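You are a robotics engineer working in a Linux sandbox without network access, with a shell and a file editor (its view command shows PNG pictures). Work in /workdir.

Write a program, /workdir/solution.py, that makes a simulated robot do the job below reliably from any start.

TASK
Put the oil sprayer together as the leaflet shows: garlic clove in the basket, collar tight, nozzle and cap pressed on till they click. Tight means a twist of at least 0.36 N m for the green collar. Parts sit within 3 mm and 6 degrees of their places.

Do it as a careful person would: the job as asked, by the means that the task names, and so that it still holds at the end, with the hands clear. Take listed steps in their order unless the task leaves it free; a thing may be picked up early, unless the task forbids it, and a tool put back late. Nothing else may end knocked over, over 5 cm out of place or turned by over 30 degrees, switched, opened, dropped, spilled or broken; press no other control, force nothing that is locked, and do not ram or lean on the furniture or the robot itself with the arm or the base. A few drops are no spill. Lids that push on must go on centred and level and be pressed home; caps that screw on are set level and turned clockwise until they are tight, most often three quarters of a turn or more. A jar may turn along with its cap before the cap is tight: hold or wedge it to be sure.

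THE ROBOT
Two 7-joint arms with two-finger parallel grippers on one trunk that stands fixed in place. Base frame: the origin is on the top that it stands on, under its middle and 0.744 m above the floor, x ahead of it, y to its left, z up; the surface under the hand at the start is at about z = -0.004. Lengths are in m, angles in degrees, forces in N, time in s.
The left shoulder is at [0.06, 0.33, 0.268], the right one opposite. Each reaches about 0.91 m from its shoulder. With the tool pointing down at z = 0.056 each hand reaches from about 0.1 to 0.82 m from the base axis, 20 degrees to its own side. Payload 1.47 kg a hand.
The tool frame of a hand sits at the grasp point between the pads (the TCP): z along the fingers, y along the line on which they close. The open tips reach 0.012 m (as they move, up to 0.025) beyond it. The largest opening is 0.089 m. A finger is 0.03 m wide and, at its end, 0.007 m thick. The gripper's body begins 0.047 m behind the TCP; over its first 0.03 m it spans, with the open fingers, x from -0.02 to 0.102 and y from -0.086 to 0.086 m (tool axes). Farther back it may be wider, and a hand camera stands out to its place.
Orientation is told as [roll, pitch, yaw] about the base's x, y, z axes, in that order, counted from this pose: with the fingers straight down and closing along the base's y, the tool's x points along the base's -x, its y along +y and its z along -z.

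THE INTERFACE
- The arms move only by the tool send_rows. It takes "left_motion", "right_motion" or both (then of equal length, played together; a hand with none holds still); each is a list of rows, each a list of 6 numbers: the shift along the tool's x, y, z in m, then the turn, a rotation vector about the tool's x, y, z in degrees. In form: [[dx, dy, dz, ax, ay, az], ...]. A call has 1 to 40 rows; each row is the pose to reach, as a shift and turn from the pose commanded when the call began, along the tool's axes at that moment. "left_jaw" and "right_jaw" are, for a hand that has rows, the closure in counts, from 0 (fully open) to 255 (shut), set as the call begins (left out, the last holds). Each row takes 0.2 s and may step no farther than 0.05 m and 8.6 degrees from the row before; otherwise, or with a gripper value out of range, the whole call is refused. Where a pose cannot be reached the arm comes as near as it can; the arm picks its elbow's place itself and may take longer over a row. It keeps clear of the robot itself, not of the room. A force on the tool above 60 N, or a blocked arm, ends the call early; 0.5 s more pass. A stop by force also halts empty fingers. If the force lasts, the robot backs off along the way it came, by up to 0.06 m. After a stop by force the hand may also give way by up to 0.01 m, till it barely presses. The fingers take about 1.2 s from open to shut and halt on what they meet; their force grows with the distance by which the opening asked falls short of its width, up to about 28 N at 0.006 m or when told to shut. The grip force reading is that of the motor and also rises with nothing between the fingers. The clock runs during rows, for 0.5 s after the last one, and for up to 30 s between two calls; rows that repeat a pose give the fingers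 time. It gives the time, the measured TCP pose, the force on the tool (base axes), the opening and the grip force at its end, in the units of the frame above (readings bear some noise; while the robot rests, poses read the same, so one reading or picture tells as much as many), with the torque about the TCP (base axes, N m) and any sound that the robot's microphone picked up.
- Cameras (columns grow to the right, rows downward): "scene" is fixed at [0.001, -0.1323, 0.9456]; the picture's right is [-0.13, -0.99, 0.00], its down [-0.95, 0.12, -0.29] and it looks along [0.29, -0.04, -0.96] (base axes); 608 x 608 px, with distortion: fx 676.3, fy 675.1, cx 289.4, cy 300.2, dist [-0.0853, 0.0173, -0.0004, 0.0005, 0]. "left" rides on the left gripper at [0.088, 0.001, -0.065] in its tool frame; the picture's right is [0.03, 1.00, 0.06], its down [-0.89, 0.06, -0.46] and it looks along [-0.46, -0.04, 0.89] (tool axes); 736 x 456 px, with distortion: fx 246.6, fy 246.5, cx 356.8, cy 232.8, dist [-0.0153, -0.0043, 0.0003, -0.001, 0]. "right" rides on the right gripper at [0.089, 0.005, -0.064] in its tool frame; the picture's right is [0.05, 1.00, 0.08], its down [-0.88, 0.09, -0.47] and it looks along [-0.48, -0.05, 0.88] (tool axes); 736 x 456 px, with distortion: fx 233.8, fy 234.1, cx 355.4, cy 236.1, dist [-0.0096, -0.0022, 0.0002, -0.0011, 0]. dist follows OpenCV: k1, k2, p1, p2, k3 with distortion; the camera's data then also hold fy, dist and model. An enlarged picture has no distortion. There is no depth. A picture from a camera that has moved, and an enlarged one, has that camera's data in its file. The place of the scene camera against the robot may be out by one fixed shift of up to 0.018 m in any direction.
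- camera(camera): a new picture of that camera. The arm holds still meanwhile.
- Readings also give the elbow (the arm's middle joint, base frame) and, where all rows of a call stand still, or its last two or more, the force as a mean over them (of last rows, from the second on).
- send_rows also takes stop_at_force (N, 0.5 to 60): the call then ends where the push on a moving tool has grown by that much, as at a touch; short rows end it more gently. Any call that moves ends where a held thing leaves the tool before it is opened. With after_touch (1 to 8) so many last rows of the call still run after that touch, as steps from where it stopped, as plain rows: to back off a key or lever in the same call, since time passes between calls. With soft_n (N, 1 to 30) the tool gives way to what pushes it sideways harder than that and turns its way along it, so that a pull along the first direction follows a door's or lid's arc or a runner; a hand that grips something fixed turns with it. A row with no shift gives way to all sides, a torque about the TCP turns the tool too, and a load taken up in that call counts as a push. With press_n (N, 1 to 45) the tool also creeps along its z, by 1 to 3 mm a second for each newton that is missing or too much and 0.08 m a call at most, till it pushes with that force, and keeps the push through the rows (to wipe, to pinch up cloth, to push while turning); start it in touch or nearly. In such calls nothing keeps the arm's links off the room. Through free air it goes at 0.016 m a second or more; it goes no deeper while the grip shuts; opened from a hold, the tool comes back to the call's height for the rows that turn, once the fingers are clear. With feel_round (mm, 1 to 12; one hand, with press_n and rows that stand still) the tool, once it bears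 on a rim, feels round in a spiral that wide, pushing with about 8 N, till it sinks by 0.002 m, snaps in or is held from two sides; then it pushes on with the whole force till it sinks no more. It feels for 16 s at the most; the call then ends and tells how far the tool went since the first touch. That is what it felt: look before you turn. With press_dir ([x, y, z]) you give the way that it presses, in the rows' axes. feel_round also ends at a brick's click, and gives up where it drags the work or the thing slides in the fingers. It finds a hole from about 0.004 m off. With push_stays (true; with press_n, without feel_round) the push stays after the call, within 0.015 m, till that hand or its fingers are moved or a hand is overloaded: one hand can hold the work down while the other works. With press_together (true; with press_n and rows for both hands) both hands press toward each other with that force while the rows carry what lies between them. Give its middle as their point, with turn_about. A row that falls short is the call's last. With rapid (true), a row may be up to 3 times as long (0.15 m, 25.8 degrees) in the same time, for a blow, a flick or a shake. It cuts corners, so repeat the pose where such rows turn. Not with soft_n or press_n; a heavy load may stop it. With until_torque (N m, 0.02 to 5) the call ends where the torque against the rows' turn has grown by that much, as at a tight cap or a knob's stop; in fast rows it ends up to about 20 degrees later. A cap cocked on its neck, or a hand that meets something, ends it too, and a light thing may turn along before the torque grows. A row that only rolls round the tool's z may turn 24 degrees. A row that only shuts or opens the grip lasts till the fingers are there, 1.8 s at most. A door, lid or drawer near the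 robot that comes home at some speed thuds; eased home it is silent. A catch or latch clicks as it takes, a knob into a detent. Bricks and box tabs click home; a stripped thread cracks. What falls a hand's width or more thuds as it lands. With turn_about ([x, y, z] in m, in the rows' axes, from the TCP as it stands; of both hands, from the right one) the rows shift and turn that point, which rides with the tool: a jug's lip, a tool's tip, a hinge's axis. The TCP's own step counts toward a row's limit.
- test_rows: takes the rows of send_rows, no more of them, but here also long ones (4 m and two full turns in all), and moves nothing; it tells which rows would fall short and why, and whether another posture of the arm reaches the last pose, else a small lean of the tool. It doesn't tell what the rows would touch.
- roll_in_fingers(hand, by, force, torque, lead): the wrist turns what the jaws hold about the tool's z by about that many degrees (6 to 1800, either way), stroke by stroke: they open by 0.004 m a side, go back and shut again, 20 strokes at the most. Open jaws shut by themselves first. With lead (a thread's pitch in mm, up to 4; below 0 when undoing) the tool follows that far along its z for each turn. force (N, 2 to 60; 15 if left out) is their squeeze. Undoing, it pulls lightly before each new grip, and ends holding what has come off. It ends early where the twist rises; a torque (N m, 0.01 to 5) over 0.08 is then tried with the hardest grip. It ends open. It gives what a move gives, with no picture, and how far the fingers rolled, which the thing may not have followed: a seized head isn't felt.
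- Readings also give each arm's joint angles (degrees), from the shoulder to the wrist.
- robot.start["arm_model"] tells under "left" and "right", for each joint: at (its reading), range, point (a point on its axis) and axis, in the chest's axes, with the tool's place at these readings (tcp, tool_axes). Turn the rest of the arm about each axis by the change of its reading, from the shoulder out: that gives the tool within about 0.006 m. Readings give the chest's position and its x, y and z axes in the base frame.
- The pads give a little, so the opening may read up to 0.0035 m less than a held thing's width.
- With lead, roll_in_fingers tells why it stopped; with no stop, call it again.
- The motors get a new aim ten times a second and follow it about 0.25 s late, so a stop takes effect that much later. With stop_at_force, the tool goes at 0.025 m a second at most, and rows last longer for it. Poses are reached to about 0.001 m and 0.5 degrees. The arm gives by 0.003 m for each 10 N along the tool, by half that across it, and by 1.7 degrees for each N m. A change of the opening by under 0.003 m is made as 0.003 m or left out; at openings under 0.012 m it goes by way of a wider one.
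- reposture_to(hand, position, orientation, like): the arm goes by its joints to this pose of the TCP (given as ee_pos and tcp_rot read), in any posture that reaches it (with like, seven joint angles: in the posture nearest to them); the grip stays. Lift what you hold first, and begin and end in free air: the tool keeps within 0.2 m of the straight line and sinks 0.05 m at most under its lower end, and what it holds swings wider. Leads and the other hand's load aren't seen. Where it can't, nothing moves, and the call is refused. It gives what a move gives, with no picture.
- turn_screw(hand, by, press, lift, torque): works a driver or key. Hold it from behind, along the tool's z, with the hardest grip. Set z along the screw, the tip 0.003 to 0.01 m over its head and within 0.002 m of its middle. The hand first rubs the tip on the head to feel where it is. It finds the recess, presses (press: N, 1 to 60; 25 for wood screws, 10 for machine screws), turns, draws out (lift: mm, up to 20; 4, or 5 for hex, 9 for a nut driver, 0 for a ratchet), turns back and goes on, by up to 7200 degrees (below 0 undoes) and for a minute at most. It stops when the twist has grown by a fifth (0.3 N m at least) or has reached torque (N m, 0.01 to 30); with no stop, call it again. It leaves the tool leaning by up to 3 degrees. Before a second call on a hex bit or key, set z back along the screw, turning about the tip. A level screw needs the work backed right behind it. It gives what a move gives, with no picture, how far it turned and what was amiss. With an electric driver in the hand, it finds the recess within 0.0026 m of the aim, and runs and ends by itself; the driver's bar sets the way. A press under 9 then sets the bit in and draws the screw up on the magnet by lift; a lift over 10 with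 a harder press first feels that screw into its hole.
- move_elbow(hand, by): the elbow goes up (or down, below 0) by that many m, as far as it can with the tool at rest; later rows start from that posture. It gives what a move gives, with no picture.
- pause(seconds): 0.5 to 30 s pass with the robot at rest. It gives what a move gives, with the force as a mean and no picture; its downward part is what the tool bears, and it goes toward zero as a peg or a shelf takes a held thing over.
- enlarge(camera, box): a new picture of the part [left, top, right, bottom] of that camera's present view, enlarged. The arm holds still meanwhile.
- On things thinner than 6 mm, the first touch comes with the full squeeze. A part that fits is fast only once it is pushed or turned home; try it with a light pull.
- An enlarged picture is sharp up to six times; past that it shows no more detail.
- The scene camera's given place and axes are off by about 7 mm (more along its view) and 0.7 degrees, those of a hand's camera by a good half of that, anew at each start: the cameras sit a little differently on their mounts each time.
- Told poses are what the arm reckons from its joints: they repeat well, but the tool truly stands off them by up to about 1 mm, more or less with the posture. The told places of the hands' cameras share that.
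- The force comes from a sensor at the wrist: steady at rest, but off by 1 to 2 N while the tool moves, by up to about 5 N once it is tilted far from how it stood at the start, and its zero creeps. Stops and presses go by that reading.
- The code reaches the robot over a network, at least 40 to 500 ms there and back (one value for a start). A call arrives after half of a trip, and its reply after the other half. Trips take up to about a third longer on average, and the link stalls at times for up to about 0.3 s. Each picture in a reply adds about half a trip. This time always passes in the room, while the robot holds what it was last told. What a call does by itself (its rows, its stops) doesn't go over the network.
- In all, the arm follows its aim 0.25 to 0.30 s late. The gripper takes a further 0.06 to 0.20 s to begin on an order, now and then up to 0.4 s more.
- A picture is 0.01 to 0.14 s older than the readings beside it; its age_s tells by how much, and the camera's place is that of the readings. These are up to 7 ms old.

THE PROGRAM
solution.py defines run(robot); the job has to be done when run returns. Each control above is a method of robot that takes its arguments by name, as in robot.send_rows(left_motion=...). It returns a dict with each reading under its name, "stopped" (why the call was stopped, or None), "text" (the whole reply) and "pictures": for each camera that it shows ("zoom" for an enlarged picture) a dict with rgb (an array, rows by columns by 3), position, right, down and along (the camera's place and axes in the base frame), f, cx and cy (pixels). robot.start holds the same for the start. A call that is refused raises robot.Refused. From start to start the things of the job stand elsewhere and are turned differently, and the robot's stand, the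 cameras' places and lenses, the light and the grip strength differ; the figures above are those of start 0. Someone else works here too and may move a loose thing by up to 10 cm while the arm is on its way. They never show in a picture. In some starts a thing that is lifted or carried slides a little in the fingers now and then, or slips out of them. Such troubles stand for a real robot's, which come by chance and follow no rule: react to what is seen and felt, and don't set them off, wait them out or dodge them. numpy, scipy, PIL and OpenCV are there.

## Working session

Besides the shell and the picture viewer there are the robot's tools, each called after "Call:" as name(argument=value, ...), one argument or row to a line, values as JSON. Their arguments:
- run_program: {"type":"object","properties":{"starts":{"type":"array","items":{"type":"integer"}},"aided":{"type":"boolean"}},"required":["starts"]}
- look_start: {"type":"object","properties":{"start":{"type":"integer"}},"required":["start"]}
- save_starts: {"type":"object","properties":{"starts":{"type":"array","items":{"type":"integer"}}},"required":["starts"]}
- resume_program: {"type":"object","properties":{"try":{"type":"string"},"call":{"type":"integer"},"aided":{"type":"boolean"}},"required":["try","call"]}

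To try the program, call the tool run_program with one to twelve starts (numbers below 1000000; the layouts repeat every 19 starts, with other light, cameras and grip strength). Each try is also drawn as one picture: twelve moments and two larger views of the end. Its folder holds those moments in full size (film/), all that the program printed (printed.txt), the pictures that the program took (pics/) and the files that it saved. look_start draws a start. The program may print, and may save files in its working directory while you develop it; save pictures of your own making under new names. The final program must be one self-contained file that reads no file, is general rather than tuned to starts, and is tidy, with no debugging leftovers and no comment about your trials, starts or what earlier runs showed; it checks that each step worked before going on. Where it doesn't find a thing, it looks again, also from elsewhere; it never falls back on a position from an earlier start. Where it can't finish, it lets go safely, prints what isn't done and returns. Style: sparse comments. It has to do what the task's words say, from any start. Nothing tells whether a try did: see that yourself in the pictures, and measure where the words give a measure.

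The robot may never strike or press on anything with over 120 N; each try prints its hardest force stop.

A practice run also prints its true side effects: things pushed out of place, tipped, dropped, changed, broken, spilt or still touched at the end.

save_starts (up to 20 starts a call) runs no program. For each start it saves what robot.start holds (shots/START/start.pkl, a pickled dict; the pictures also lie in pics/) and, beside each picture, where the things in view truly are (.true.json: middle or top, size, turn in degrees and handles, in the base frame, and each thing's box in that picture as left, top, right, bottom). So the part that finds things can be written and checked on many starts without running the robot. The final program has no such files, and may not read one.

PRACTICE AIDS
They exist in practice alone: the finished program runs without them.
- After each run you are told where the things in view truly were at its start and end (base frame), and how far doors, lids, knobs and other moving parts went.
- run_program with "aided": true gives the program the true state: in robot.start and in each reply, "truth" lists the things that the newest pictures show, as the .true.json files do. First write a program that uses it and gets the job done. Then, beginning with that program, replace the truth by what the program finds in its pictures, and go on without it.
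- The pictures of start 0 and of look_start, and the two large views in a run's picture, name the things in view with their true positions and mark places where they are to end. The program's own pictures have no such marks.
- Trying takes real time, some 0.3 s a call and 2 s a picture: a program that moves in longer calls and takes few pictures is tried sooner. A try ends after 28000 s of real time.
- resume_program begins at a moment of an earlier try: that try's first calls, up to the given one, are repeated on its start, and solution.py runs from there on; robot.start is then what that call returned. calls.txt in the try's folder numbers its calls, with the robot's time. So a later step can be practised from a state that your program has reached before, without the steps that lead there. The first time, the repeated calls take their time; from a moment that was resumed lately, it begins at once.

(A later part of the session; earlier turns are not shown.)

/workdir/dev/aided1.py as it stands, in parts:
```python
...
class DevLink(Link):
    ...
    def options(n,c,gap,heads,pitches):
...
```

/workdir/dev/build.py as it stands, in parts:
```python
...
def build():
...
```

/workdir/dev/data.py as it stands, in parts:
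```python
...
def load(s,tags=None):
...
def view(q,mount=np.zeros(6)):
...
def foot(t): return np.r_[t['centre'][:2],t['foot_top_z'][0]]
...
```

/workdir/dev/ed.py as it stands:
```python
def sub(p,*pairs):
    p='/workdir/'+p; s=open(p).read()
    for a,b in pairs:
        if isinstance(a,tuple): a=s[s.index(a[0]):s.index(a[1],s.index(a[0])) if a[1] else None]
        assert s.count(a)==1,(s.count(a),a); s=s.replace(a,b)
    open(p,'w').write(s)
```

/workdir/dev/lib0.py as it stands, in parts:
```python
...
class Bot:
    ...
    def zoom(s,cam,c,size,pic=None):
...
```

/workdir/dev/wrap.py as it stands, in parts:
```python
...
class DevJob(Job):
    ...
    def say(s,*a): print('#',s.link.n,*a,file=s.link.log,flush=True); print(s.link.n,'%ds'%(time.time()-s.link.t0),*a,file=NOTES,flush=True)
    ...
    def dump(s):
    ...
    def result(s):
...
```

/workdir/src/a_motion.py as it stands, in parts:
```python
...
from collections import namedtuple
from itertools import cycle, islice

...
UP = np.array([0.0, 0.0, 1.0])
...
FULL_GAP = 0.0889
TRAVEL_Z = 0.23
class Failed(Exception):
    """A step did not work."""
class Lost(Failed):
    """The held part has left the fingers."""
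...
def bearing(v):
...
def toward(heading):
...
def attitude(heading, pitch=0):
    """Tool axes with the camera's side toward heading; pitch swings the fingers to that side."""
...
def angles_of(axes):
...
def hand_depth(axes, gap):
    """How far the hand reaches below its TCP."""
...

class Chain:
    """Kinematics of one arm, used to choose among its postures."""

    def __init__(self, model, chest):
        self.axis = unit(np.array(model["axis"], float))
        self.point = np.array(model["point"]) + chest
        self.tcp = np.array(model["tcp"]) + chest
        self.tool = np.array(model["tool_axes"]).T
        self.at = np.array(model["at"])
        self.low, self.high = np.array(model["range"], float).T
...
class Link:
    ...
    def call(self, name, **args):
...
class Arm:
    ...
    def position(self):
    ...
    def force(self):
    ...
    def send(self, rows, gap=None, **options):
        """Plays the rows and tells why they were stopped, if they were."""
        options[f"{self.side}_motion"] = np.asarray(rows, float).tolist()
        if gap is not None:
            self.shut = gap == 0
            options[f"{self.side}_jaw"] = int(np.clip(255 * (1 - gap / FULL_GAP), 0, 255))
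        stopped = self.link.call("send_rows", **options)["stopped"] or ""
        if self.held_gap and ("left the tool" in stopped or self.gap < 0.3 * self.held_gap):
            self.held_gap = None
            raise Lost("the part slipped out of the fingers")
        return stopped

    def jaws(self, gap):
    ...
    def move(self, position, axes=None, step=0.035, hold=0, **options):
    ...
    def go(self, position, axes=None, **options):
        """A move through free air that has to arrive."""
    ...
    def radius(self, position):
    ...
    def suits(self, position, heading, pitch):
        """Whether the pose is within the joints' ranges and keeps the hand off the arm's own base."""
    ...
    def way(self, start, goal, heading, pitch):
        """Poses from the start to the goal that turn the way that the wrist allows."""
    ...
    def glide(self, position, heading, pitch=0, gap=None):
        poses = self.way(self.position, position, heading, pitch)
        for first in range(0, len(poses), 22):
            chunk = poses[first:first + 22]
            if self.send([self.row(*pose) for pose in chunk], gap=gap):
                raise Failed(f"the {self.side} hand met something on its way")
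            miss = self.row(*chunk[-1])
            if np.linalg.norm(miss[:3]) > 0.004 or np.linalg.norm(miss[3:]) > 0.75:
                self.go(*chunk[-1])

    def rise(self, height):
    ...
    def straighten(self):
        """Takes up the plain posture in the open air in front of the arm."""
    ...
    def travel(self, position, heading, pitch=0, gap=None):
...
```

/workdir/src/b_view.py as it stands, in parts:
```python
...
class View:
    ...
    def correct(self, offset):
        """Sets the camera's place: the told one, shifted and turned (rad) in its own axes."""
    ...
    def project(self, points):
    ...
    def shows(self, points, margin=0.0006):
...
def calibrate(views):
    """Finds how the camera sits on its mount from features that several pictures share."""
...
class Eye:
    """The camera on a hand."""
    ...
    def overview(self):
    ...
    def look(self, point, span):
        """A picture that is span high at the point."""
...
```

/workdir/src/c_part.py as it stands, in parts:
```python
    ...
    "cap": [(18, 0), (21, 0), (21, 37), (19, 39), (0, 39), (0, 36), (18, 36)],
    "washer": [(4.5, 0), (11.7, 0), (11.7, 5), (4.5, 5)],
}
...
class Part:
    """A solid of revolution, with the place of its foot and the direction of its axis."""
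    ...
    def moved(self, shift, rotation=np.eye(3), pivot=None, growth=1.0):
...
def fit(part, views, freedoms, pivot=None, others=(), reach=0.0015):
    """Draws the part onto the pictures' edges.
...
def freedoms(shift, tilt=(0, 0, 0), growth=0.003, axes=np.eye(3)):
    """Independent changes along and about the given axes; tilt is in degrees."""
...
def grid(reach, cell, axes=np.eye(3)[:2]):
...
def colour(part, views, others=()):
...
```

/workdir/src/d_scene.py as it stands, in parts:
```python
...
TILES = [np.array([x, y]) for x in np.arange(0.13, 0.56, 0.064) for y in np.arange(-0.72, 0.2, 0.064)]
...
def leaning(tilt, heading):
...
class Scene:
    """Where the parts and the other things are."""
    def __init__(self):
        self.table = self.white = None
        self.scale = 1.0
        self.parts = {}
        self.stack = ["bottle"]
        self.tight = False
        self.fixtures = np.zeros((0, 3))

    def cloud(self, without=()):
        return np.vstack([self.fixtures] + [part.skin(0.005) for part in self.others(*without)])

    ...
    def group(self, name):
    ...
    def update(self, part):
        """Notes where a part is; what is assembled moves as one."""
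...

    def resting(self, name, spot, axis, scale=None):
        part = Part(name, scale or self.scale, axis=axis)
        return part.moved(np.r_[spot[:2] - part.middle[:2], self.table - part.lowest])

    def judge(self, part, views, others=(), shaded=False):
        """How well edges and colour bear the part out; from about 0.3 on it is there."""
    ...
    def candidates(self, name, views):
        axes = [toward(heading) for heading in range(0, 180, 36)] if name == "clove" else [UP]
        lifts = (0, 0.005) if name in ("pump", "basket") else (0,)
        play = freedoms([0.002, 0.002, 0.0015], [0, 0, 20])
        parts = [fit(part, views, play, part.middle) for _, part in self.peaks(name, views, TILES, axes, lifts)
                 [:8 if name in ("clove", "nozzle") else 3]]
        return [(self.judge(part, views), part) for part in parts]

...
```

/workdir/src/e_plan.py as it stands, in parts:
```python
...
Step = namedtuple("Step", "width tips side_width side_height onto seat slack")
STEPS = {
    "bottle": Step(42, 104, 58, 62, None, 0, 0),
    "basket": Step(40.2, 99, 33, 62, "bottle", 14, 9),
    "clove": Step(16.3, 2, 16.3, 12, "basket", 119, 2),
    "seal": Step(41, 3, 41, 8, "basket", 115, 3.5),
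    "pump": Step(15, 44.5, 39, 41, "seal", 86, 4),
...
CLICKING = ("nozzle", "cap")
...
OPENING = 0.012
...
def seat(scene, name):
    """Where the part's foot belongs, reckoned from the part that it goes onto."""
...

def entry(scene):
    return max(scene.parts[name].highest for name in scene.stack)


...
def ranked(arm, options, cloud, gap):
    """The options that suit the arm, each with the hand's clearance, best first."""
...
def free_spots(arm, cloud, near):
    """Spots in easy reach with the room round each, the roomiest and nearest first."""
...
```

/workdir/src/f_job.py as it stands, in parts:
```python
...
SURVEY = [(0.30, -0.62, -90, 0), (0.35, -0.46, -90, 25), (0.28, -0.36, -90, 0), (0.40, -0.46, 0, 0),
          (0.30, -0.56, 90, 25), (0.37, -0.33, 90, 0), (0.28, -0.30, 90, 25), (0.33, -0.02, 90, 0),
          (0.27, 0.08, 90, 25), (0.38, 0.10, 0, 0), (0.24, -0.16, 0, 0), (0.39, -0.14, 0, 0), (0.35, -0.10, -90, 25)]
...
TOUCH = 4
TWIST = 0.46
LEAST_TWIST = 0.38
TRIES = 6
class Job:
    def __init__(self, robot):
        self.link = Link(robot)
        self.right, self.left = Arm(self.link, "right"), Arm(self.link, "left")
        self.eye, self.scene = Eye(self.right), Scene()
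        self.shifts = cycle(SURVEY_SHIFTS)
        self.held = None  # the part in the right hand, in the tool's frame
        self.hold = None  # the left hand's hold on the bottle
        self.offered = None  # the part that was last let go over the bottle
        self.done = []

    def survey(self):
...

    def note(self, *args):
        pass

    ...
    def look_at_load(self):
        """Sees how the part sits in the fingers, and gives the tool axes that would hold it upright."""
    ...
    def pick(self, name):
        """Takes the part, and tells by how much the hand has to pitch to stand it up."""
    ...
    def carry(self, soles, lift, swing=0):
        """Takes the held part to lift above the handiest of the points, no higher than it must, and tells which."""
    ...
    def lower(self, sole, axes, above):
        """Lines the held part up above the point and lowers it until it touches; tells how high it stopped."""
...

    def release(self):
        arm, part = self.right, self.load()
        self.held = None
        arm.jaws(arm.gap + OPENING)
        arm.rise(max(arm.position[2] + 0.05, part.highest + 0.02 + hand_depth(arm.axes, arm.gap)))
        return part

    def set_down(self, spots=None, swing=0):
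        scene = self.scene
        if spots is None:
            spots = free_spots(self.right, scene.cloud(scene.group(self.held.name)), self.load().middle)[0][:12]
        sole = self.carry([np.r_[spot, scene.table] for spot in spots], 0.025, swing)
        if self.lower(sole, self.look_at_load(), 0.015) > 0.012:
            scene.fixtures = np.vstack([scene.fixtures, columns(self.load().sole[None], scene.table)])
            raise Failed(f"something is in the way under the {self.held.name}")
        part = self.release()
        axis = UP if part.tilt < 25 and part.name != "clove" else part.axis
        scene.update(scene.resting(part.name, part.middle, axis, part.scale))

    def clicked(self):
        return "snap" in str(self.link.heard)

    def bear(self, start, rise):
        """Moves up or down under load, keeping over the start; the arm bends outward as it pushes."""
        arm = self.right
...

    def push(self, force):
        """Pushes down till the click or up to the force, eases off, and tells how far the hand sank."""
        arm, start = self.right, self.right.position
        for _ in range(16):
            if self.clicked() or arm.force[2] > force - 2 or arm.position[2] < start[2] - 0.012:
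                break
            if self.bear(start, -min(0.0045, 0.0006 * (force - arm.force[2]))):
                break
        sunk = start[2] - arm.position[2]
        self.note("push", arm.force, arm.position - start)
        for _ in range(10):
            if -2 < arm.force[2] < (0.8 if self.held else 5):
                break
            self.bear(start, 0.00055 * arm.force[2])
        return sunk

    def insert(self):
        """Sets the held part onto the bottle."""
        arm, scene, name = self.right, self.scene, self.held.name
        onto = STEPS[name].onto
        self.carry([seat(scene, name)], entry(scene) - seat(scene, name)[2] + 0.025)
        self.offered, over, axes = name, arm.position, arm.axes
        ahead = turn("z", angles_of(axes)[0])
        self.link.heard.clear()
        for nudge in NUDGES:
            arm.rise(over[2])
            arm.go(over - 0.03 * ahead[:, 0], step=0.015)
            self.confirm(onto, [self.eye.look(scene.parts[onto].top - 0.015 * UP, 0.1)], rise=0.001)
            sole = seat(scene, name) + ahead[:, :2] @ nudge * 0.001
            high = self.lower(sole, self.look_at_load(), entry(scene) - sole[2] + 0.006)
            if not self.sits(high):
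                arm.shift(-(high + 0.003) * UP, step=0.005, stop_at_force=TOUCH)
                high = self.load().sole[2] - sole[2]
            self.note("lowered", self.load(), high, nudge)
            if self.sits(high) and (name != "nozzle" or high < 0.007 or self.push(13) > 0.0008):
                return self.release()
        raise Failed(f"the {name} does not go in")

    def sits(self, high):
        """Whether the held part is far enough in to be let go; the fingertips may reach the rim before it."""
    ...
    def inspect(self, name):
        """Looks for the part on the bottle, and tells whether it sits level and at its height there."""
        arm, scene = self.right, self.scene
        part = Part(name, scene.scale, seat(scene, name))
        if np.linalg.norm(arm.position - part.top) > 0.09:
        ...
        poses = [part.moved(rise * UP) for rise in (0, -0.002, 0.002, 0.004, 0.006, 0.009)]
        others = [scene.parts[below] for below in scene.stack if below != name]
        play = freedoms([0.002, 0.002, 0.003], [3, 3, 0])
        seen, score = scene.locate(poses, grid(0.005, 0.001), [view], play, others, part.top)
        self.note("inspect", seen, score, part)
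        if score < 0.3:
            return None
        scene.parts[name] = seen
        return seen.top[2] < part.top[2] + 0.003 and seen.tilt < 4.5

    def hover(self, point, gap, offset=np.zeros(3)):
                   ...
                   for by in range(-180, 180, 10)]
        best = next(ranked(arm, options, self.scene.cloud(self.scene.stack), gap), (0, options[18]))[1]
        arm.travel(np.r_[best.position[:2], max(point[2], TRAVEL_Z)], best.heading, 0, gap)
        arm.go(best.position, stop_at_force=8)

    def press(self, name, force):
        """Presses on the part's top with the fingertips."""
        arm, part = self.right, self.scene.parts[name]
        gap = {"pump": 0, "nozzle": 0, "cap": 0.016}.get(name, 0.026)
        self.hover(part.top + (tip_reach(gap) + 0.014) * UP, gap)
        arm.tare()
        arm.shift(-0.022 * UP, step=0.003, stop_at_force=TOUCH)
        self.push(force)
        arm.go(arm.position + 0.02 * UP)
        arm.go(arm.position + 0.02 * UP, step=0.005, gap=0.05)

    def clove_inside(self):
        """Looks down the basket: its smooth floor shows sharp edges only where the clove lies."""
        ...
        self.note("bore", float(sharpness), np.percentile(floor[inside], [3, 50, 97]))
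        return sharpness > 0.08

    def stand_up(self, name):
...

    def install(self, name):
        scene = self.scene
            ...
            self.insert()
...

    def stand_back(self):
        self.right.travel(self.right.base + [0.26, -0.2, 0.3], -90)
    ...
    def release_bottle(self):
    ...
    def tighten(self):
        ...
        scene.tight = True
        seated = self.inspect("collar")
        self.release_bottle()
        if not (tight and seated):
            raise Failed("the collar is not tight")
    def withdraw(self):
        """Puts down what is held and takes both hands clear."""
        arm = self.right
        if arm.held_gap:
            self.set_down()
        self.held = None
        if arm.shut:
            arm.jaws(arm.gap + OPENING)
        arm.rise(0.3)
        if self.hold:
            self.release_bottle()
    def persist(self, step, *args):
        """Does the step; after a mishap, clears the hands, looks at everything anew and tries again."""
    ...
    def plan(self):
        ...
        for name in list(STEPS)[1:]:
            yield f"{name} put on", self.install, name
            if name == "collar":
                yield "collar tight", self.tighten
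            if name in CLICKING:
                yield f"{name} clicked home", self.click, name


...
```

```bash
cd /workdir && grep -B4 REFUSED runs/025_start47/log.txt runs/025_start5/log.txt -h | sed -E 's/T\[[^]]*\]//' | cut -c1-200; head -12 runs/025_start46/notes.txt | cut -c1-200; head -3 runs/025_start42/notes.txt | cut -c1-200; grep -E "carry|lowered" runs/025_start42/notes.txt | head -4
```

```text
127 (1.0) enla  pump 202 -139 111 y-154.0 t0
# 127 inspect pump k0.971 tilt 0.5 (0) err[-0.8 0.2 -0.0] 0.5485 moved[0.3 0.2 0.1]
# 127 STEP install collar
128 (1.2) send 256.2 r [205.7 -141.1 229.1] [0.1 -10.0 149.7] F[-0.2 -0.1 -0.5]  g26.5 q[31 -47 9 154 16 77 64]   collar 185 -560 9 y-107.0 t0
REFUSED send_rows was refused: row 5 steps farther than a row can; nothing moved
--
612 (1.0) send 1130.2 r [204.9 -126.7 213.5] [0.4 0.0 90.0] F[-0.1 0.2 0.0]  g43.9 q[12 -56 34 155 29 78 116]   nozzle 159 -465 1 y-150.0 t90
613 (0.6) enla  nozzle 159 -465 1 y-150.0 t90
# 613 inspect nozzle k0.970 tilt 2.4 (90) err[-333.8 42.6 140.7] 0.1727 moved[4.9 -4.5 -3.4]
614 (0.8) send 1132.2 r [205.0 -126.3 230.1] [0.4 0.0 90.0] F[-0.3 0.3 0.1]  g43.9 q[11 -56 33 152 27 80 116]   nozzle 159 -465 1 y-150.0 t90
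REFUSED send_rows was refused: row 6 steps farther than a row can; nothing moved
--
111 (0.7) enla  seal 261 -200 120 y-100.0 t0
# 111 inspect seal k1.038 tilt 0.4 (0) err[0.7 -0.4 -0.1] 0.7357 moved[-0.5 -0.1 -0.0]
# 111 STEP install pump
112 (0.9) send 187.2 r [258.8 -192.9 229.4] [5.1 -15.3 -91.3] F[0.1 0.2 -0.5]  g53.2 q[42 -41 4 151 -11 78 -41]   pump 412 -350 31 y-139.0 t0
REFUSED send_rows was refused: row 1 steps farther than a row can; nothing moved
29 229s SURVEY table -0.0009 k 1.074 true -0.0010 1.076 missing []
29 229s STEP place_bottle
31 252s grip 0.025 [381.2 -486.7 134.1] h-30 p0 s0
32 253s confirm bottle k1.068 tilt 0.0 (0) err[0.1 -0.9 0.9] 0.5139
34 256s confirm bottle k1.067 tilt 0.0 (0) err[0.2 -0.6 0.9] 0.512
36 260s carry 0.025 [200.5 -120.3 137.0] h-30 p-0 s0
40 272s held bottle k1.069 tilt 0.3 (0) err[0.6 -0.7 0.1] 0.5634 moved[0.5 -0.2 -0.1]
45 279s confirm bottle k1.070 tilt 0.0 (8) err[-3.7 -2.3 -2.7] 0.2419
45 279s TROUBLE the bottle is no longer where it was
74 366s SURVEY table -0.0009 k 1.074 true -0.0030 1.076 missing ['bottle']
74 366s STEP place_bottle
74 366s TROUBLE not found: bottle
30 208s SURVEY table -0.0001 k 1.009 true 0.0000 1.017 missing []
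30 208s STEP place_bottle
32 236s grip 0.025 [213.5 -193.4 129.7] h40 p0 s0
37 244s carry 0.025 [219.9 -160.1 132.0] h40 p-0 s0
54 268s carry 0.025 [219.9 -159.4 142.9] h40 p-0 s0
64 288s lowered basket k1.017 tilt 0.2 (0) err[0.8 -0.1 1.1] 0.00399 (0, 0)
79 307s carry 0.025 [221.5 -159.4 151.6] h19 p0 s0
```

```bash
cd /workdir && for n in basket seal pump collar clove; do grep -hE "(held|lowered|inspect) $n" runs/018_*/notes.txt runs/025_*/notes.txt | awk -v n=$n '{ if($3=="held") printf "\n%s held t%s%s %s %s %s sc%s %s %s %s |", n,$7,$8,$9,$10,$11,$12,$13,$14,$15; else if($3=="lowered") printf "%s low %s %s %s %s high %s |", (n=="clove"?"\n":""), $8,$9,$10,$11,$12; else printf " insp t%s%s sc%s dz%s", $7,$8,$12,$15}'; done; echo; grep -h stroke runs/025_*/notes.txt | grep True
```

```text
basket held t0.2(0) err[0.3 -0.0 1.2] sc0.5317 moved[-0.4 -0.1 -0.1] | low (0) err[0.3 -0.6 1.3] high 0.003901 | insp t0.1(0) sc0.659 dz0.2]
basket held t0.4(0) err[-0.3 0.5 -0.3] sc0.5663 moved[-0.2 0.5 0.2] | low (0) err[-0.1 0.6 -0.1] high 0.00485 | insp t0.5(0) sc0.63 dz-0.3]
basket held t0.1(0) err[0.4 0.3 0.1] sc0.5267 moved[0.2 -0.0 0.1] | low (1) err[1.9 0.9 0.3] high 0.005362 | insp t0.3(0) sc0.7438 dz0.0]
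basket held t0.7(1) err[-0.4 -0.1 0.7] sc0.5307 moved[-0.2 0.4 -0.1] | low (0) err[0.9 -0.2 0.5] high 0.004317 | insp t0.3(0) sc0.6557 dz0.4]
basket held t0.3(0) err[0.9 0.3 0.8] sc0.453 moved[-0.1 0.1 0.6] | low (0) err[0.8 -0.3 1.4] high 0.006511 | insp t0.3(0) sc0.6878 dz1.0]
basket held t0.4(0) err[0.7 0.2 0.9] sc0.5721 moved[-0.2 0.2 0.1] | low (0) err[0.6 0.1 1.3] high 0.004075 | insp t0.4(0) sc0.6129 dz-0.4]
basket held t0.2(0) err[0.6 0.3 1.0] sc0.5339 moved[0.0 0.3 -0.2] | low (0) err[0.8 -0.1 1.1] high 0.00399 | insp t0.7(0) sc0.6463 dz1.7]
basket held t0.5(0) err[0.2 0.1 -0.0] sc0.53 moved[0.1 0.1 -0.5] | low (1) err[0.8 0.3 0.6] high 0.002709 | insp t0.6(0) sc0.6662 dz1.2]
basket held t0.2(0) err[-0.4 0.3 -0.7] sc0.5217 moved[-0.1 0.1 0.3] | low (0) err[0.1 0.2 0.1] high 0.003841 | insp t0.3(0) sc0.752 dz0.2]
basket held t0.4(0) err[0.7 0.4 0.0] sc0.4846 moved[-0.0 0.2 -0.1] | low (0) err[0.9 0.7 0.4] high 0.005126 | insp t0.2(0) sc0.675 dz2.6]
basket held t0.3(0) err[0.3 -0.1 1.0] sc0.5331 moved[0.2 0.1 -0.3] | low (0) err[1.2 0.3 1.1] high 0.004323 | insp t0.3(0) sc0.6951 dz0.3]
basket held t0.5(0) err[0.6 0.7 -0.2] sc0.5748 moved[0.3 0.2 0.2] | low (0) err[0.3 -0.0 0.9] high 0.003787 | insp t0.7(0) sc0.7125 dz0.0]
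seal held t0.3(1) err[0.6 0.2 0.4] sc0.5882 moved[-0.0 0.5 -0.3] | low (0) err[1.1 0.4 0.1] high 0.000686 | insp t1.0(0) sc0.684 dz0.2]
seal held t0.2(0) err[-0.4 -0.0 -1.5] sc0.5413 moved[-0.0 0.1 0.0] | low (0) err[0.0 -0.3 -1.6] high 0.002647 | insp t0.3(0) sc0.6939 dz0.2]
seal held t1.1(1) err[0.8 -0.2 1.0] sc0.6249 moved[-0.1 0.1 1.1] | low (1) err[0.0 0.5 1.4] high 0.0034 | insp t0.5(0) sc0.7204 dz0.2]
seal held t0.1(0) err[0.5 0.1 -0.1] sc0.6135 moved[-0.1 0.5 0.8] | low (0) err[0.8 0.4 0.1] high 0.0008973 | insp t0.2(0) sc0.644 dz-0.9]
seal held t0.8(1) err[0.5 -0.2 0.1] sc0.5967 moved[-0.0 0.2 -0.1] | low (1) err[1.2 -0.1 -0.2] high 0.0009625 | insp t0.4(0) sc0.7234 dz-0.8]
seal held t1.3(1) err[0.7 -0.0 1.5] sc0.6374 moved[-0.0 0.1 0.3] | low (0) err[1.2 0.6 0.8] high 0.001394 | insp t0.3(0) sc0.714 dz-0.3]
seal held t0.4(0) err[-0.4 0.8 0.3] sc0.5904 moved[0.1 0.3 3.0] | low (0) err[-0.5 0.7 -0.0] high 0.0064 | insp t3.8(11) sc0.5229 dz3.8] insp t10.0(11) sc0.7003 dz4.1]
seal held t12.5(13) err[1.0 -0.6 -0.3] sc0.5704 moved[-0.3 -0.0 2.8] | low (1) err[0.4 0.2 0.1] high 0.009766 | insp t0.3(0) sc0.6837 dz0.5]
seal held t0.4(1) err[0.2 -0.0 0.2] sc0.6785 moved[0.0 0.2 0.4] | low (0) err[1.0 -0.6 0.1] high 0.001034 | insp t0.4(0) sc0.7323 dz0.3]
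seal held t0.3(0) err[-0.5 -0.4 -0.8] sc0.6916 moved[0.0 0.4 0.7] | low (0) err[-0.7 0.6 -1.0] high -0.0004264 | insp t0.1(0) sc0.7374 dz-1.3]
seal held t0.6(0) err[0.9 0.4 -0.2] sc0.6026 moved[-0.1 0.5 0.5] | low (0) err[1.1 -0.3 -0.4] high 0.00345 | insp t0.3(0) sc0.6876 dz0.2]
seal held t4.9(5) err[1.4 0.2 0.8] sc0.605 moved[0.2 -0.5 1.6] | low (2) err[1.4 -0.5 -0.0] high 0.002223 | insp t0.4(0) sc0.7357 dz-0.0]
seal held t4.7(5) err[1.1 0.7 0.3] sc0.5931 moved[0.3 0.9 3.7] | low (1) err[1.7 1.2 0.9] high 0.005381 | insp t0.2(0) sc0.7213 dz-0.2]
pump held t0.3(0) err[0.1 -0.1 -0.2] sc0.3753 moved[-0.6 0.4 -0.6] | low (0) err[0.4 0.6 0.6] high 0.000493 | insp t0.7(0) sc0.5274 dz0.4]
pump held t0.5(1) err[-0.7 0.2 -1.4] sc0.3589 moved[-0.1 -0.1 -0.5] | low (0) err[-0.3 0.5 -0.5] high -4.846e-05 | insp t0.7(0) sc0.5249 dz0.5]
pump held t0.5(0) err[-0.1 -0.2 0.5] sc0.45 moved[-0.1 0.0 -0.6] | low (0) err[0.0 0.7 0.1] high 0.0002288 | insp t0.9(0) sc0.5792 dz0.9]
pump held t0.4(0) err[0.7 0.5 -0.3] sc0.3772 moved[-0.1 0.3 -0.5] | low (0) err[0.1 0.5 0.2] high 0.0006007 | insp t0.7(0) sc0.5195 dz0.6]
pump held t0.5(1) err[0.1 0.8 -0.3] sc0.453 moved[-0.2 0.4 -0.8] | low (0) err[0.3 0.3 -0.1] high 0.0007289 | insp t0.4(0) sc0.51 dz0.8]
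pump held t0.4(0) err[0.7 0.0 1.3] sc0.3579 moved[-0.2 0.3 -0.8] | low (0) err[0.3 0.7 1.0] high 0.0008468 | insp t0.8(0) sc0.5401 dz0.5]
pump held t0.3(0) err[-0.1 0.9 0.7] sc0.4491 moved[-0.3 0.3 -0.3] | low (0) err[0.1 0.7 0.2] high 0.00056 | insp t0.6(0) sc0.5054 dz1.4]
pump held t0.3(0) err[0.0 0.1 0.0] sc0.405 moved[-0.3 0.4 -0.1] | low (0) err[-0.6 -0.3 0.0] high 0.0008277 | insp t0.7(0) sc0.5578 dz1.4]
pump held t0.7(1) err[-0.3 -0.3 -0.3] sc0.3601 moved[-0.2 0.0 -0.2] | low (0) err[-0.5 0.2 -0.2] high 0.00106 | insp t0.5(0) sc0.5485 dz0.1]
pump held t0.5(0) err[0.2 0.7 -0.0] sc0.3693 moved[-0.4 0.9 0.4] | low (0) err[0.6 0.9 -0.4] high 0.0003643 | insp t1.0(0) sc0.5433 dz1.8]
pump held t0.5(0) err[-1.2 0.1 -0.4] sc0.4633 moved[0.1 0.2 -0.4] | low (0) err[-0.7 0.8 -0.8] high -0.00048 | insp t1.1(0) sc0.5819 dz0.6]
pump held t0.3(0) err[-0.1 0.8 0.4] sc0.4184 moved[-0.1 0.5 -0.3] | low (0) err[-0.1 0.6 -0.0] high 0.0003134 | insp t0.8(0) sc0.5463 dz0.7]
collar held t0.6(0) err[0.3 0.1 0.7] sc0.5254 moved[-0.1 0.2 0.1] | low (1) err[-0.0 0.2 0.5] high 0.003579 | insp t0.2(0) sc0.4781 dz-1.7] insp t0.5(0) sc0.4466 dz-1.0]
collar held t0.5(0) err[-0.8 0.0 -0.4] sc0.5323 moved[0.2 0.2 -0.6] | low (0) err[-0.5 0.7 -1.6] high -0.001106 | insp t0.5(0) sc0.4894 dz-1.6] insp t0.5(0) sc0.4063 dz-0.7]
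collar held t0.3(0) err[0.4 -0.3 -0.1] sc0.5578 moved[-0.1 -0.1 0.4] | low (0) err[0.8 -0.0 0.2] high -0.001492 | insp t0.6(0) sc0.4757 dz-2.1]
collar held t0.5(0) err[0.1 0.2 -0.2] sc0.5089 moved[0.0 0.1 -0.2] | low (0) err[0.5 0.5 0.1] high -0.0007505 | insp t0.5(0) sc0.4523 dz-1.6] insp t0.6(0) sc0.4382 dz-0.9]
collar held t0.2(0) err[0.7 -0.2 0.0] sc0.5598 moved[0.1 0.3 -0.1] | low (1) err[0.7 0.1 -1.0] high 0.002254 | insp t0.4(0) sc0.5351 dz0.8] insp t0.5(0) sc0.4199 dz-0.7]
collar held t0.5(0) err[0.5 0.7 0.4] sc0.4984 moved[0.1 0.1 -0.3] | low (1) err[0.2 0.5 0.9] high 0.000133 | insp t0.5(0) sc0.4481 dz-1.6] insp t0.7(0) sc0.4546 dz-0.8]
collar held t1.1(1) err[-0.5 0.2 -0.7] sc0.5808 moved[1.1 0.1 3.3] | low (1) err[-0.4 0.0 0.3] high 0.0005003 | insp t0.4(0) sc0.5117 dz0.6] insp t0.5(0) sc0.5003 dz-0.1]
collar held t0.7(0) err[-0.2 -0.5 -0.6] sc0.5017 moved[0.3 0.0 -0.3] | low (1) err[0.2 -0.6 -0.3] high -0.0006332 | insp t0.3(0) sc0.4939 dz0.0] insp t0.4(0) sc0.4854 dz0.4]
collar held t0.4(0) err[-0.5 -0.1 -1.0] sc0.4941 moved[-0.1 -0.1 -0.3] | low (0) err[0.3 -0.7 -1.0] high 7.609e-05 | insp t0.2(0) sc0.503 dz-0.5] insp t0.2(0) sc0.4814 dz-1.5]
collar held t0.8(1) err[-0.9 1.3 -0.0] sc0.528 moved[0.0 0.2 0.3] | low (0) err[-0.3 0.6 -0.5] high 0.0004811 | insp t0.5(0) sc0.4866 dz1.0] insp t0.6(0) sc0.449 dz-0.2]
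collar held t0.2(0) err[-0.7 -0.0 -0.6] sc0.5723 moved[-0.0 -0.0 0.2] | low (0) err[-0.2 0.0 -0.7] high -0.001907 | insp t0.6(0) sc0.5077 dz-2.5] insp t0.5(0) sc0.4664 dz-1.3]
collar held t0.4(0) err[0.3 0.8 -0.1] sc0.5571 moved[0.7 0.3 6.4] | low (0) err[-0.2 0.6 -0.8] high 0.0007595 | insp t0.4(0) sc0.5553 dz0.3] insp t0.4(0) sc0.491 dz-1.1]
 low (19) err[1.8 -0.3 2.1] high -0.000626 |
 low (0) err[0.2 0.1 0.2] high 0.001293 |
 low (0) err[0.4 -0.2 1.9] high 0.000304 |
 low (19) err[1.5 0.3 2.9] high -0.0005721 |
 low (0) err[-0.4 0.3 1.5] high 0.0006025 |
 low (0) err[0.6 0.1 1.4] high 0.0001104 |
 low (0) err[-0.7 0.5 0.7] high -3.385e-05 |
 low (0) err[1.1 -0.4 0.6] high 0.001134 |
 low (4) err[2.0 -0.1 1.3] high 0.0008092 |
 low (1) err[2.7 0.4 1.2] high 0.0007983 |
182 859s stroke 989.2 True True
247 994s stroke 1329 True True
217 1014s stroke 999.8 True True
325 1235s stroke 1156 True True
250 1042s stroke 1037 True True
272 1192s stroke 1187 True True
197 881s stroke 1298 True True
230 918s stroke 935 True True
189 875s stroke 1283 True True
```

```bash
cd /workdir && cat >> dev/data.py <<'E'
def surveys(run):
    """list of (views, mount, features, truth) for each survey in a dev run"""
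    from b_view import calibrate
    S=load(run,['survey'])[0]; return [S[i:i+13] for i in range(0,len(S)-12,13)]
def calibrated(run,i=0):
    from b_view import calibrate
    d='/workdir/runs/'+run; shots_=pickle.load(open(d+'/out.pkl','rb'))[0]; files=sorted(glob.glob(d+'/pics/*zoom.png'))
    S=[(q,f) for q,f in zip(shots_,files) if 'survey' in q['tag']][13*i:13*i+13]
    for q,f in S: q['pic']['rgb']=cv2.imread(f)[...,::-1].copy()
    V=[view(q) for q,_ in S]; f=f'/workdir/dev/cache/{run}_{i}.pkl'
    if not os.path.exists(f):
        m,P=calibrate(V); pickle.dump((m,P,[v.offset for v in V]),open(f,'wb'))
    m,P,o=pickle.load(open(f,'rb'))
    for v,x in zip(V,o): v.correct(x)
    return V,m,P,S[-1][0]['truth']
def dumped(run,i=0):
    from d_scene import Scene,Part
    n,step,a,d=pickle.load(open('/workdir/runs/'+run+'/scenes.pkl','rb'))[i]
    sc=Scene(); vars(sc).update(d); sc.parts={k:Part(*v) for k,v in d['parts'].items()}; return sc
E
cat > /tmp/w.py <<'E'
import sys; sys.path.insert(0,'/workdir/dev')
from data import *
from d_scene import *
for r in sorted(glob.glob('/workdir/runs/025_*')):
    r=r.split('/')[-1]; sc=dumped(r); T=pickle.load(open('/workdir/runs/'+r+'/out.pkl','rb'))[0][12]['truth']
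    C=sc.cloud(); o=[]
    for n,t in T.items():
        if n in ('bronze washer','black thumb nut','red hand grip','bronze press head','pump holder','spindle holder'):
            d=np.linalg.norm(C[:,:2]-t['centre'][:2],axis=1); o.append('%s %d'%(n.split()[-1],(d<max(t['size'][:2])/2+.003).sum()))
    print(r,'washer' in sc.parts,T['bronze washer']['centre'],*sorted(o))
V,m,P,T=calibrated('025_start46'); sc=dumped('025_start46')
print([(round(s,2),p.middle) for s,p in sc.candidates('washer',V)], T['black thumb nut'])
E
python /tmp/w.py
```

```text
025_start11 True [0.27, -0.003, -0.001] grip 79 head 173 holder 1092 holder 282 nut 27 washer 47
025_start38 False [0.219, 0.057, -0.002] grip 59 head 287 holder 1096 holder 110 nut 47 washer 0
025_start39 True [0.223, 0.059, -0.001] grip 20 head 127 holder 138 holder 915 nut 42 washer 45
025_start41 True [0.272, 0.018, -0.001] grip 109 head 233 holder 245 holder 954 nut 52 washer 45
025_start42 True [0.274, 0.085, 0.002] grip 0 head 86 holder 125 holder 1418 nut 27 washer 51
025_start44 True [0.248, 0.063, -0.006] grip 6 head 142 holder 102 holder 741 nut 35 washer 47
025_start45 False [0.207, -0.11, -0.006] grip 121 head 209 holder 1648 holder 554 nut 34 washer 0
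025_start46 False [0.219, -0.113, 0.001] grip 131 head 217 holder 1115 holder 272 nut 34 washer 0
025_start47 True [0.274, -0.083, -0.004] grip 131 head 282 holder 1171 holder 534 nut 31 washer 47
025_start48 True [0.292, -0.029, -0.002] grip 139 head 283 holder 1062 holder 327 nut 42 washer 45
025_start5 False [0.235, -0.045, -0.003] grip 194 head 180 holder 381 holder 955 nut 38 washer 0
025_start50 False [0.308, -0.026, 0.001] grip 171 head 224 holder 335 holder 995 nut 25 washer 0
[(np.float64(0.14), array([ 0.2851, -0.1421,  0.0036])), (np.float64(0.18), array([ 0.2379, -0.1901,  0.003 ])), (np.float64(0.28), array([ 0.2178, -0.1146,  0.0031]))] {'name': 'black thumb nut', 'centre': [0.285, -0.141, 0.008], 'size': [0.024, 0.024, 0.018], 'yaw': 141.0, 'tilt': 0, 'foot_top_z': [-0.001, 0.017]}
```

```bash
cd /workdir && cat > /tmp/w.py <<'E'
import sys; sys.path.insert(0,'/workdir/dev')
from data import *
from d_scene import *
ims=[]
for r in ['025_start38','025_start45','025_start46','025_start5','025_start50','025_start47']:
    V,m,P,T=calibrated(r); sc=dumped(r); t=T['bronze washer']
    c=max(sc.candidates('washer',V),key=lambda c:-np.linalg.norm(c[1].middle-t['centre']))
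    p=fit(c[1],V,freedoms([.002,.002,.0015],growth=.06),c[1].middle)
    print(r,round(sc.scale,3),t['size'],t['foot_top_z'],round(c[0],2),(c[1].middle-t['centre'])*1000,'refit',round(p.scale,3),round(sc.judge(p,V),2),colour(p,V)-sc.white)
    for v in [v for v in V if v.shows(np.array([t['centre']]))[0]][:3]:
        q=v.project(np.array(t['centre'])); ims.append(cv2.resize(cv2.getRectSubPix(v.rgb,(70,70),tuple(q)),None,fx=2.5,fy=2.5,interpolation=cv2.INTER_CUBIC))
ims+= [0*ims[0]]*(-len(ims)%6)
cv2.imwrite('/tmp/w.png',np.vstack([np.hstack(ims[i:i+6]) for i in range(0,len(ims),6)])[...,::-1])
E
python /tmp/w.py
```

```text
025_start38 0.996 [0.022, 0.022, 0.005] [-0.004, 0.001] 0.38 [0.4301 1.1327 0.1468] refit 0.915 0.5 [ 0.2548 -0.2617 -0.707 ]
025_start45 1.008 [0.02, 0.02, 0.005] [-0.008, -0.003] 0.27 [-1.1188  0.3421  2.313 ] refit 0.839 0.47 [ 0.1803 -0.4858 -0.4739]
025_start46 1.074 [0.021, 0.021, 0.005] [-0.001, 0.003] 0.28 [-1.2069 -1.5634  2.057 ] refit 0.874 0.52 [ 0.2265 -0.4309 -0.2831]
025_start5 1.039 [0.021, 0.021, 0.005] [-0.005, 0.0] 0.32 [0.0823 3.4855 0.4032] refit 0.853 0.52 [ 0.2185 -0.5473 -0.4005]
025_start50 1.034 [0.022, 0.022, 0.005] [-0.001, 0.003] 0.32 [-0.5622  0.0146  1.2792] refit 0.87 0.57 [ 0.0712 -0.5918 -0.1669]
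025_start47 0.97 [0.023, 0.023, 0.005] [-0.007, -0.002] 0.51 [-0.2712 -0.7917 -1.4851] refit 0.933 0.53 [ 0.2714 -0.3167 -0.3427]
```

View /tmp/w.png

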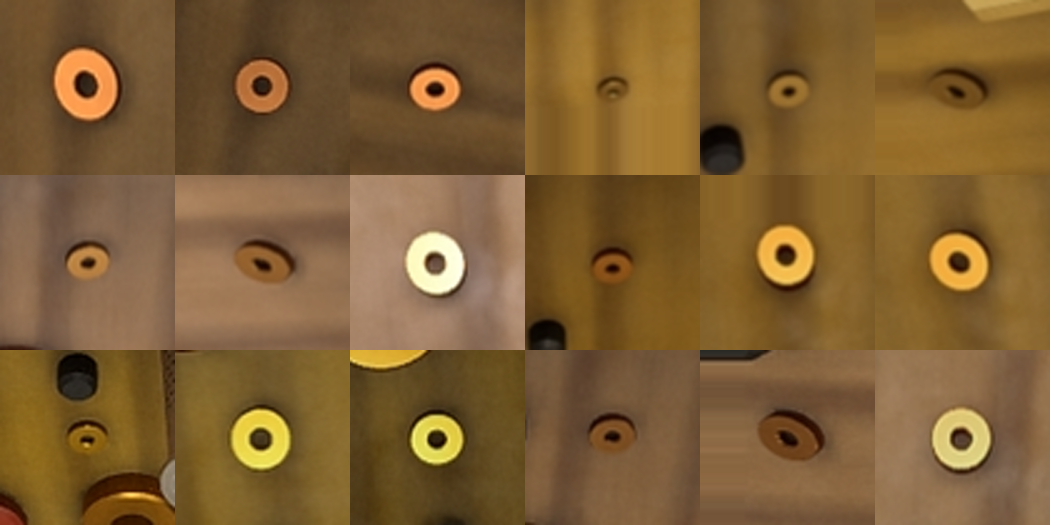

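```bash
cd /workdir
cat > /tmp/e.py <<'E'
import sys; sys.path.insert(0,'/workdir/dev')
from ed import sub
sub('src/a_motion.py',
('''class Chain:
''','''def fill_in(rows):
    """The rows, with more between those that lie too far apart."""
    filled = [np.zeros(6)]
    for row in rows:
        shift, twist = np.linalg.norm((row - filled[-1]).reshape(2, 3), axis=1)
        filled.extend(np.linspace(filled[-1], row, int(max(shift / 0.048, twist / 8.5)) + 2)[1:])
    return filled[1:]


class Chain:
'''),
('''            raise Lost("the part slipped out of the fingers")
        return stopped
''','''            raise Lost("the part slipped out of the fingers")
        return "" if "left the tool" in stopped else stopped
'''),
('''        for first in range(0, len(poses), 22):
            chunk = poses[first:first + 22]
            if self.send([self.row(*pose) for pose in chunk], gap=gap):''','''        for first in range(0, len(poses), 18):
            chunk = poses[first:first + 18]
            if self.send(fill_in(self.row(*pose) for pose in chunk), gap=gap):'''))
sub('src/c_part.py',('[(4.5, 0), (11.7, 0), (11.7, 5), (4.5, 5)]','[(4, 0), (10.8, 0), (10.8, 4.7), (4, 4.7)]'))
sub('src/d_scene.py',
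('''        play = freedoms([0.002, 0.002, 0.0015], [0, 0, 20])
        parts = [fit(part, views, play, part.middle) for _, part in self.peaks(name, views, TILES, axes, lifts)
                 [:8 if name in ("clove", "nozzle") else 3]]
''','''        scale, growth = (1.0, 0.05) if name == "washer" else (self.scale, 0.003)
        play = freedoms([0.002, 0.002, 0.0015], [0, 0, 20], growth)
        peaks = self.peaks(name, views, TILES, axes, lifts, scale=scale)[:8 if name in ("clove", "nozzle") else 3]
        parts = [fit(part, views, play, part.middle) for _, part in peaks]
'''))
sub('src/e_plan.py',('Step(41, 3, 41, 8,','Step(41, 5, 41, 8,'),
('''def entry(scene):''','''def seated(scene, name):
    part = scene.parts[name]
    return part.foot[2] < seat(scene, name)[2] + 0.003 and part.tilt < 4.5


def entry(scene):'''))
sub('src/f_job.py',
('''        self.done = []
''',''),
(('    def release(self):','    def clicked(self):'),'''    def release(self):
        arm, part, width = self.right, self.load(), self.right.gap
        self.held = None
        arm.jaws(width + 0.002)
        arm.jaws(width + OPENING)
        arm.rise(max(arm.position[2] + 0.05, part.highest + 0.02 + hand_depth(arm.axes, arm.gap)))
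        return part

    def set_down(self, spots=(), swing=0):
        """Stands the held part on the table, elsewhere if it meets something at the spots."""
        scene, name = self.scene, self.held.name
        for allowed in (0.003, 0.006, 1):
            if not len(spots):
                spots = free_spots(self.right, scene.cloud(scene.group(name)), self.load().middle)[0][:12]
            sole = self.carry([np.r_[spot, scene.table] for spot in spots], 0.025, swing)
            if self.lower(sole, self.look_at_load(), 0.015) < allowed:
                break
            scene.felt = np.vstack([scene.felt, sole + grid(self.held.radius, 0.01) + 0.004 * UP])
            spots, swing = (), 0
        part = self.release()
        axis = UP if part.tilt < 25 and name != "clove" else part.axis
        scene.update(scene.resting(name, part.middle, axis, part.scale))

'''),
('''            if self.sits(high) and (name != "nozzle" or high < 0.007 or self.push(13) > 0.0008):
                return self.release()
''','''            if self.sits(high) and (name != "nozzle" or self.push(CLICK_FORCE, high > 0.007)):
                return self.release()
'''),
(('    def push(self, force):','    def insert(self):'),'''    def push(self, force, must_yield=False):
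        """Pushes down till the click or up to the force, eases off, and tells whether the part gave way."""
        arm, start, stuck = self.right, self.right.position, False
        for _ in range(16):
            sunk = start[2] - arm.position[2]
            stuck = must_yield and arm.force[2] > 11 and sunk < 0.0007
            if stuck or self.clicked() or arm.force[2] > force - 2 or sunk > 0.011:
                break
            if self.bear(start, -min(0.0045, 0.0006 * (force - arm.force[2]))):
                break
        self.note("push", arm.force, arm.position - start)
        for _ in range(10):
            if -2 < arm.force[2] < (1.5 if self.held and not self.clicked() else 5):
                break
            self.bear(start, 0.00055 * arm.force[2])
        return not stuck

'''),
('''        """Looks for the part on the bottle, and tells whether it sits level and at its height there."""
        arm, scene = self.right, self.scene
''','''        """Looks whether the part is on the bottle, and notes how it sits there."""
        if name == "clove":
            return self.clove_inside()
        arm, scene = self.right, self.scene
'''),
('''        others = [scene.parts[below] for below in scene.stack if below != name]
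''','''        poses += [Part(name, scene.scale, part.foot + 0.004 * UP, leaning(10, side)) for side in range(0, 360, 60)
                  if name != "basket"]
        others = [scene.parts[below] for below in scene.stack if below != name]
'''),
('''        if score < 0.3:
            return None
        scene.parts[name] = seen
        return seen.top[2] < part.top[2] + 0.003 and seen.tilt < 4.5
''','''        if score >= 0.3:
            scene.parts[name] = seen
        return score >= 0.3
'''),
('''        best = next(ranked(arm, options, self.scene.cloud(self.scene.stack), gap), (0, options[18]))[1]
''','''        cloud = self.scene.cloud(self.scene.stack + [self.offered])
        best = next(ranked(arm, options, cloud, gap), (0, options[18]))[1]
'''),
('''    def press(self, name, force):''','''    def press(self, name):'''),
('''        gap = {"pump": 0, "nozzle": 0, "cap": 0.016}.get(name, 0.026)
''','''        gap = 0.026 if name in ("basket", "seal", "collar") else 0
'''),
('''        self.push(force)
''','''        self.push(CLICK_FORCE if name in CLICKING else 7)
'''),
('''        return sharpness > 0.08
''','''        return sharpness > 0.16
'''),
('TWIST = 0.46\n','CLICK_FORCE = 52\nTWIST = 0.46\n'),
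(('    def install(self, name):','    def stand_back(self):'),'''    def put_on(self, name):
        self.pick(name)
        self.insert()

    def install(self, name):
        scene = self.scene

        def attempt(action):
            action(name)
            if not self.inspect(name):
                raise Failed(f"the {name} is not on the bottle")

        if self.offered != name or not self.inspect(name):
            self.stand_up(name)
            attempt(self.put_on)
        if name == "clove":
            return scene.add(Part(name, scene.scale, scene.parts["basket"].foot + 0.002 * UP))
        for remedy in (self.press, self.press if name == "nozzle" else self.put_on, self.press):
            if not seated(scene, name) or (name in CLICKING and not self.clicked()):
                attempt(self.press if self.clicked() else remedy)
        if not (seated(scene, name) or self.clicked()):
            raise Failed(f"the {name} does not sit in its place")
        seen = scene.parts[name]
        scene.add(Part(name, seen.scale, seen.top - seen.height * UP))

'''),
('''        seated = self.inspect("collar")
        self.release_bottle()
        if not (tight and seated):''','''        tight = tight and self.inspect("collar") and seated(scene, "collar")
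        self.release_bottle()
        if not tight:'''),
('''        if arm.held_gap:
            self.set_down()
        self.held = None
''','''        if arm.held_gap:
            with suppress(Failed):
                self.set_down()
        if arm.held_gap:
            arm.shift((self.scene.table - self.load().lowest) * UP, step=0.005, stop_at_force=TOUCH)
        self.held = None
'''),
('''            yield f"{name} put on", self.install, name
            if name == "collar":
                yield "collar tight", self.tighten
            if name in CLICKING:
                yield f"{name} clicked home", self.click, name
''','''            yield f"{name} fitted", self.install, name
            if name == "collar":
                yield "collar tight", self.tighten
'''))
sub('src/a_motion.py',('from itertools','from contextlib import suppress\nfrom itertools'))
sub('src/d_scene.py',
('''        self.fixtures = np.zeros((0, 3))
''','''        self.fixtures = self.felt = np.zeros((0, 3))
'''),
('np.vstack([self.fixtures] + [part','np.vstack([self.fixtures, self.felt] + [part'),
('''    def resting(self''','''    def add(self, part):
        self.stack.append(part.name)
        self.update(part)

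    def resting(self'''))
E
python /tmp/e.py && cat > dev/x_resume.py <<'E'
def resumed(robot,run,index):
    """DevJob in the state of scenes.pkl[index] of an earlier run"""
    global NOTES
    NOTES=open('notes.txt','w'); d='/workdir/runs/'+run
    _,st,c0=pickle.load(open(d+'/out.pkl','rb')); st=dict(st); st['pictures']={'right':dict(c0,rgb=np.zeros((456,736,3),np.uint8))}
    class R:
        start=st; Refused=robot.Refused
        def __getattr__(s,k): return getattr(robot,k)
    job=DevJob(R()); job.link.call('pause',seconds=0.5)
    n,step,a,sc=pickle.load(open(d+'/scenes.pkl','rb'))[index]
    job.eye.mount=sc.pop('mount'); vars(job.scene).update(sc); job.scene.parts={k:Part(*v) for k,v in sc['parts'].items()}
    job.link.n=n+1
    steps=list(job.plan()); i=[j for j,s in enumerate(steps) if s[1].__name__==step and s[2:]==a][0]
    return job,steps[i:],st,c0
def run(robot):
    job,steps,st,c0=resumed(robot,RUN,INDEX)
    try:
        for s in steps[:COUNT]: job.persist(*s[1:])
        job.withdraw(); job.result()
    except Exception: print(traceback.format_exc(),file=NOTES,flush=True)
    finally:
        pickle.dump((Eye.shots,{k:v for k,v in st.items() if k!='pictures'},c0),open('out.pkl','wb'))
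        pickle.dump(DevJob.scenes,open('scenes.pkl','wb')); print(' '*3000)
E
cat > dev/res.py <<'E'
# res.py RUN INDEX COUNT [extra files]: builds a resume program; without INDEX lists the steps
import sys,pickle,os
S=pickle.load(open('/workdir/runs/%s/scenes.pkl'%sys.argv[1],'rb'))
if len(sys.argv)<3: print(*['%d:%s %s@%d'%(i,s[1],''.join(s[2]),s[0]) for i,s in enumerate(S)],sep=' | ')
else:
    open('/tmp/which.py','w').write('RUN=%r; INDEX=%s; COUNT=%s\n'%tuple(sys.argv[1:4]))
    os.system('python /workdir/dev/build.py dev /workdir/dev/x_resume.py /tmp/which.py '+' '.join(sys.argv[4:])); print('call',S[int(sys.argv[2])][:3])
E
cat > dev/x_drop.py <<'E'
# data collection: lets some parts fall, then pictures them
class DevJob(DevJob):
    def plan(s): yield 'drops',s.drops
    def drops(s):
        rng=np.random.default_rng(int(abs(s.scene.table)*1e7)); arm=s.right
        names=[str(rng.choice(['bottle','basket','pump'],p=[.3,.3,.4]))]+[str(n) for n in rng.permutation(['seal','collar','nozzle','cap'])[:3]]
        for n in names[::-1]:
            s.link.watch=n
            try:
                s.pick(n); arm.rise(arm.position[2]+(.04 if n in('bottle','basket') else .13))
                h,p=angles_of(arm.axes)
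                arm.move(arm.position,attitude(h,p+(27 if n=='bottle' else 18 if n=='basket' else 10 if n=='pump' else rng.uniform(30,50))),stop_at_force=8)
                arm.jaws(arm.gap+.02); s.held=None; arm.rise(.26); arm.go(arm.position,attitude(h))
            except Failed as e: s.say('x',e); s.held=None; arm.jaws(.08); arm.rise(.3)
        views,shift=[],np.array(next(s.shifts)); arm.straighten()
        def survey():
            for x,y,heading,pitch in SURVEY:
                arm.glide(shift+[x,y,0],heading,pitch,FULL_GAP); s.eye.overview()
        survey()
        for n in list(STEPS):
            t=s.link.truth[n]; s.link.watch=n
            if n!='clove' and (t['tilt']>3 or n in names):
                s.say('LIES',n,t['centre'],t['tilt'],t['foot_top_z']); p=Part(n,s.scene.scale); p=p.moved(t['centre']-p.middle)
                try: s.look_round(p)
                except Failed as e: s.say('x',e)
E
python - <<'E'
import sys; sys.path.insert(0,'/workdir/dev')
from ed import sub
sub('src/f_job.py',('''    def note(self, *args):''','''    def look_round(self, part):
        """Close pictures of the part from several sides."""
        arm, views, out = self.right, [], bearing(part.middle - self.right.base)
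        for heading in (out - 110, out, out + 110):
            for back in (0.05, 0, 0.1, -0.05, 0.15):
                spot = np.r_[part.middle[:2], TRAVEL_Z] + back * toward(heading)
                if arm.radius(spot) > 0.2 and arm.suits(spot, heading, 0):
                    arm.travel(spot, heading, 0, FULL_GAP)
                    views.append(self.eye.look(part.middle, 0.09 + 1.2 * part.height))
                    break
        return views

    def note(self, *args):'''))
E
python dev/res.py 025_start11; python dev/res.py 025_start11 7 2
```

```text
0:place_bottle @28 | 1:install basket@28 | 2:install clove@52 | 3:install seal@74 | 4:install pump@92 | 5:install collar@112 | 6:tighten @133 | 7:install nozzle@189 | 8:install nozzle@243 | 9:install nozzle@275 | 10:install nozzle@309 | 11:install nozzle@341 | 12:install nozzle@373
1622 lines
call (189, 'install', ('nozzle',))
```

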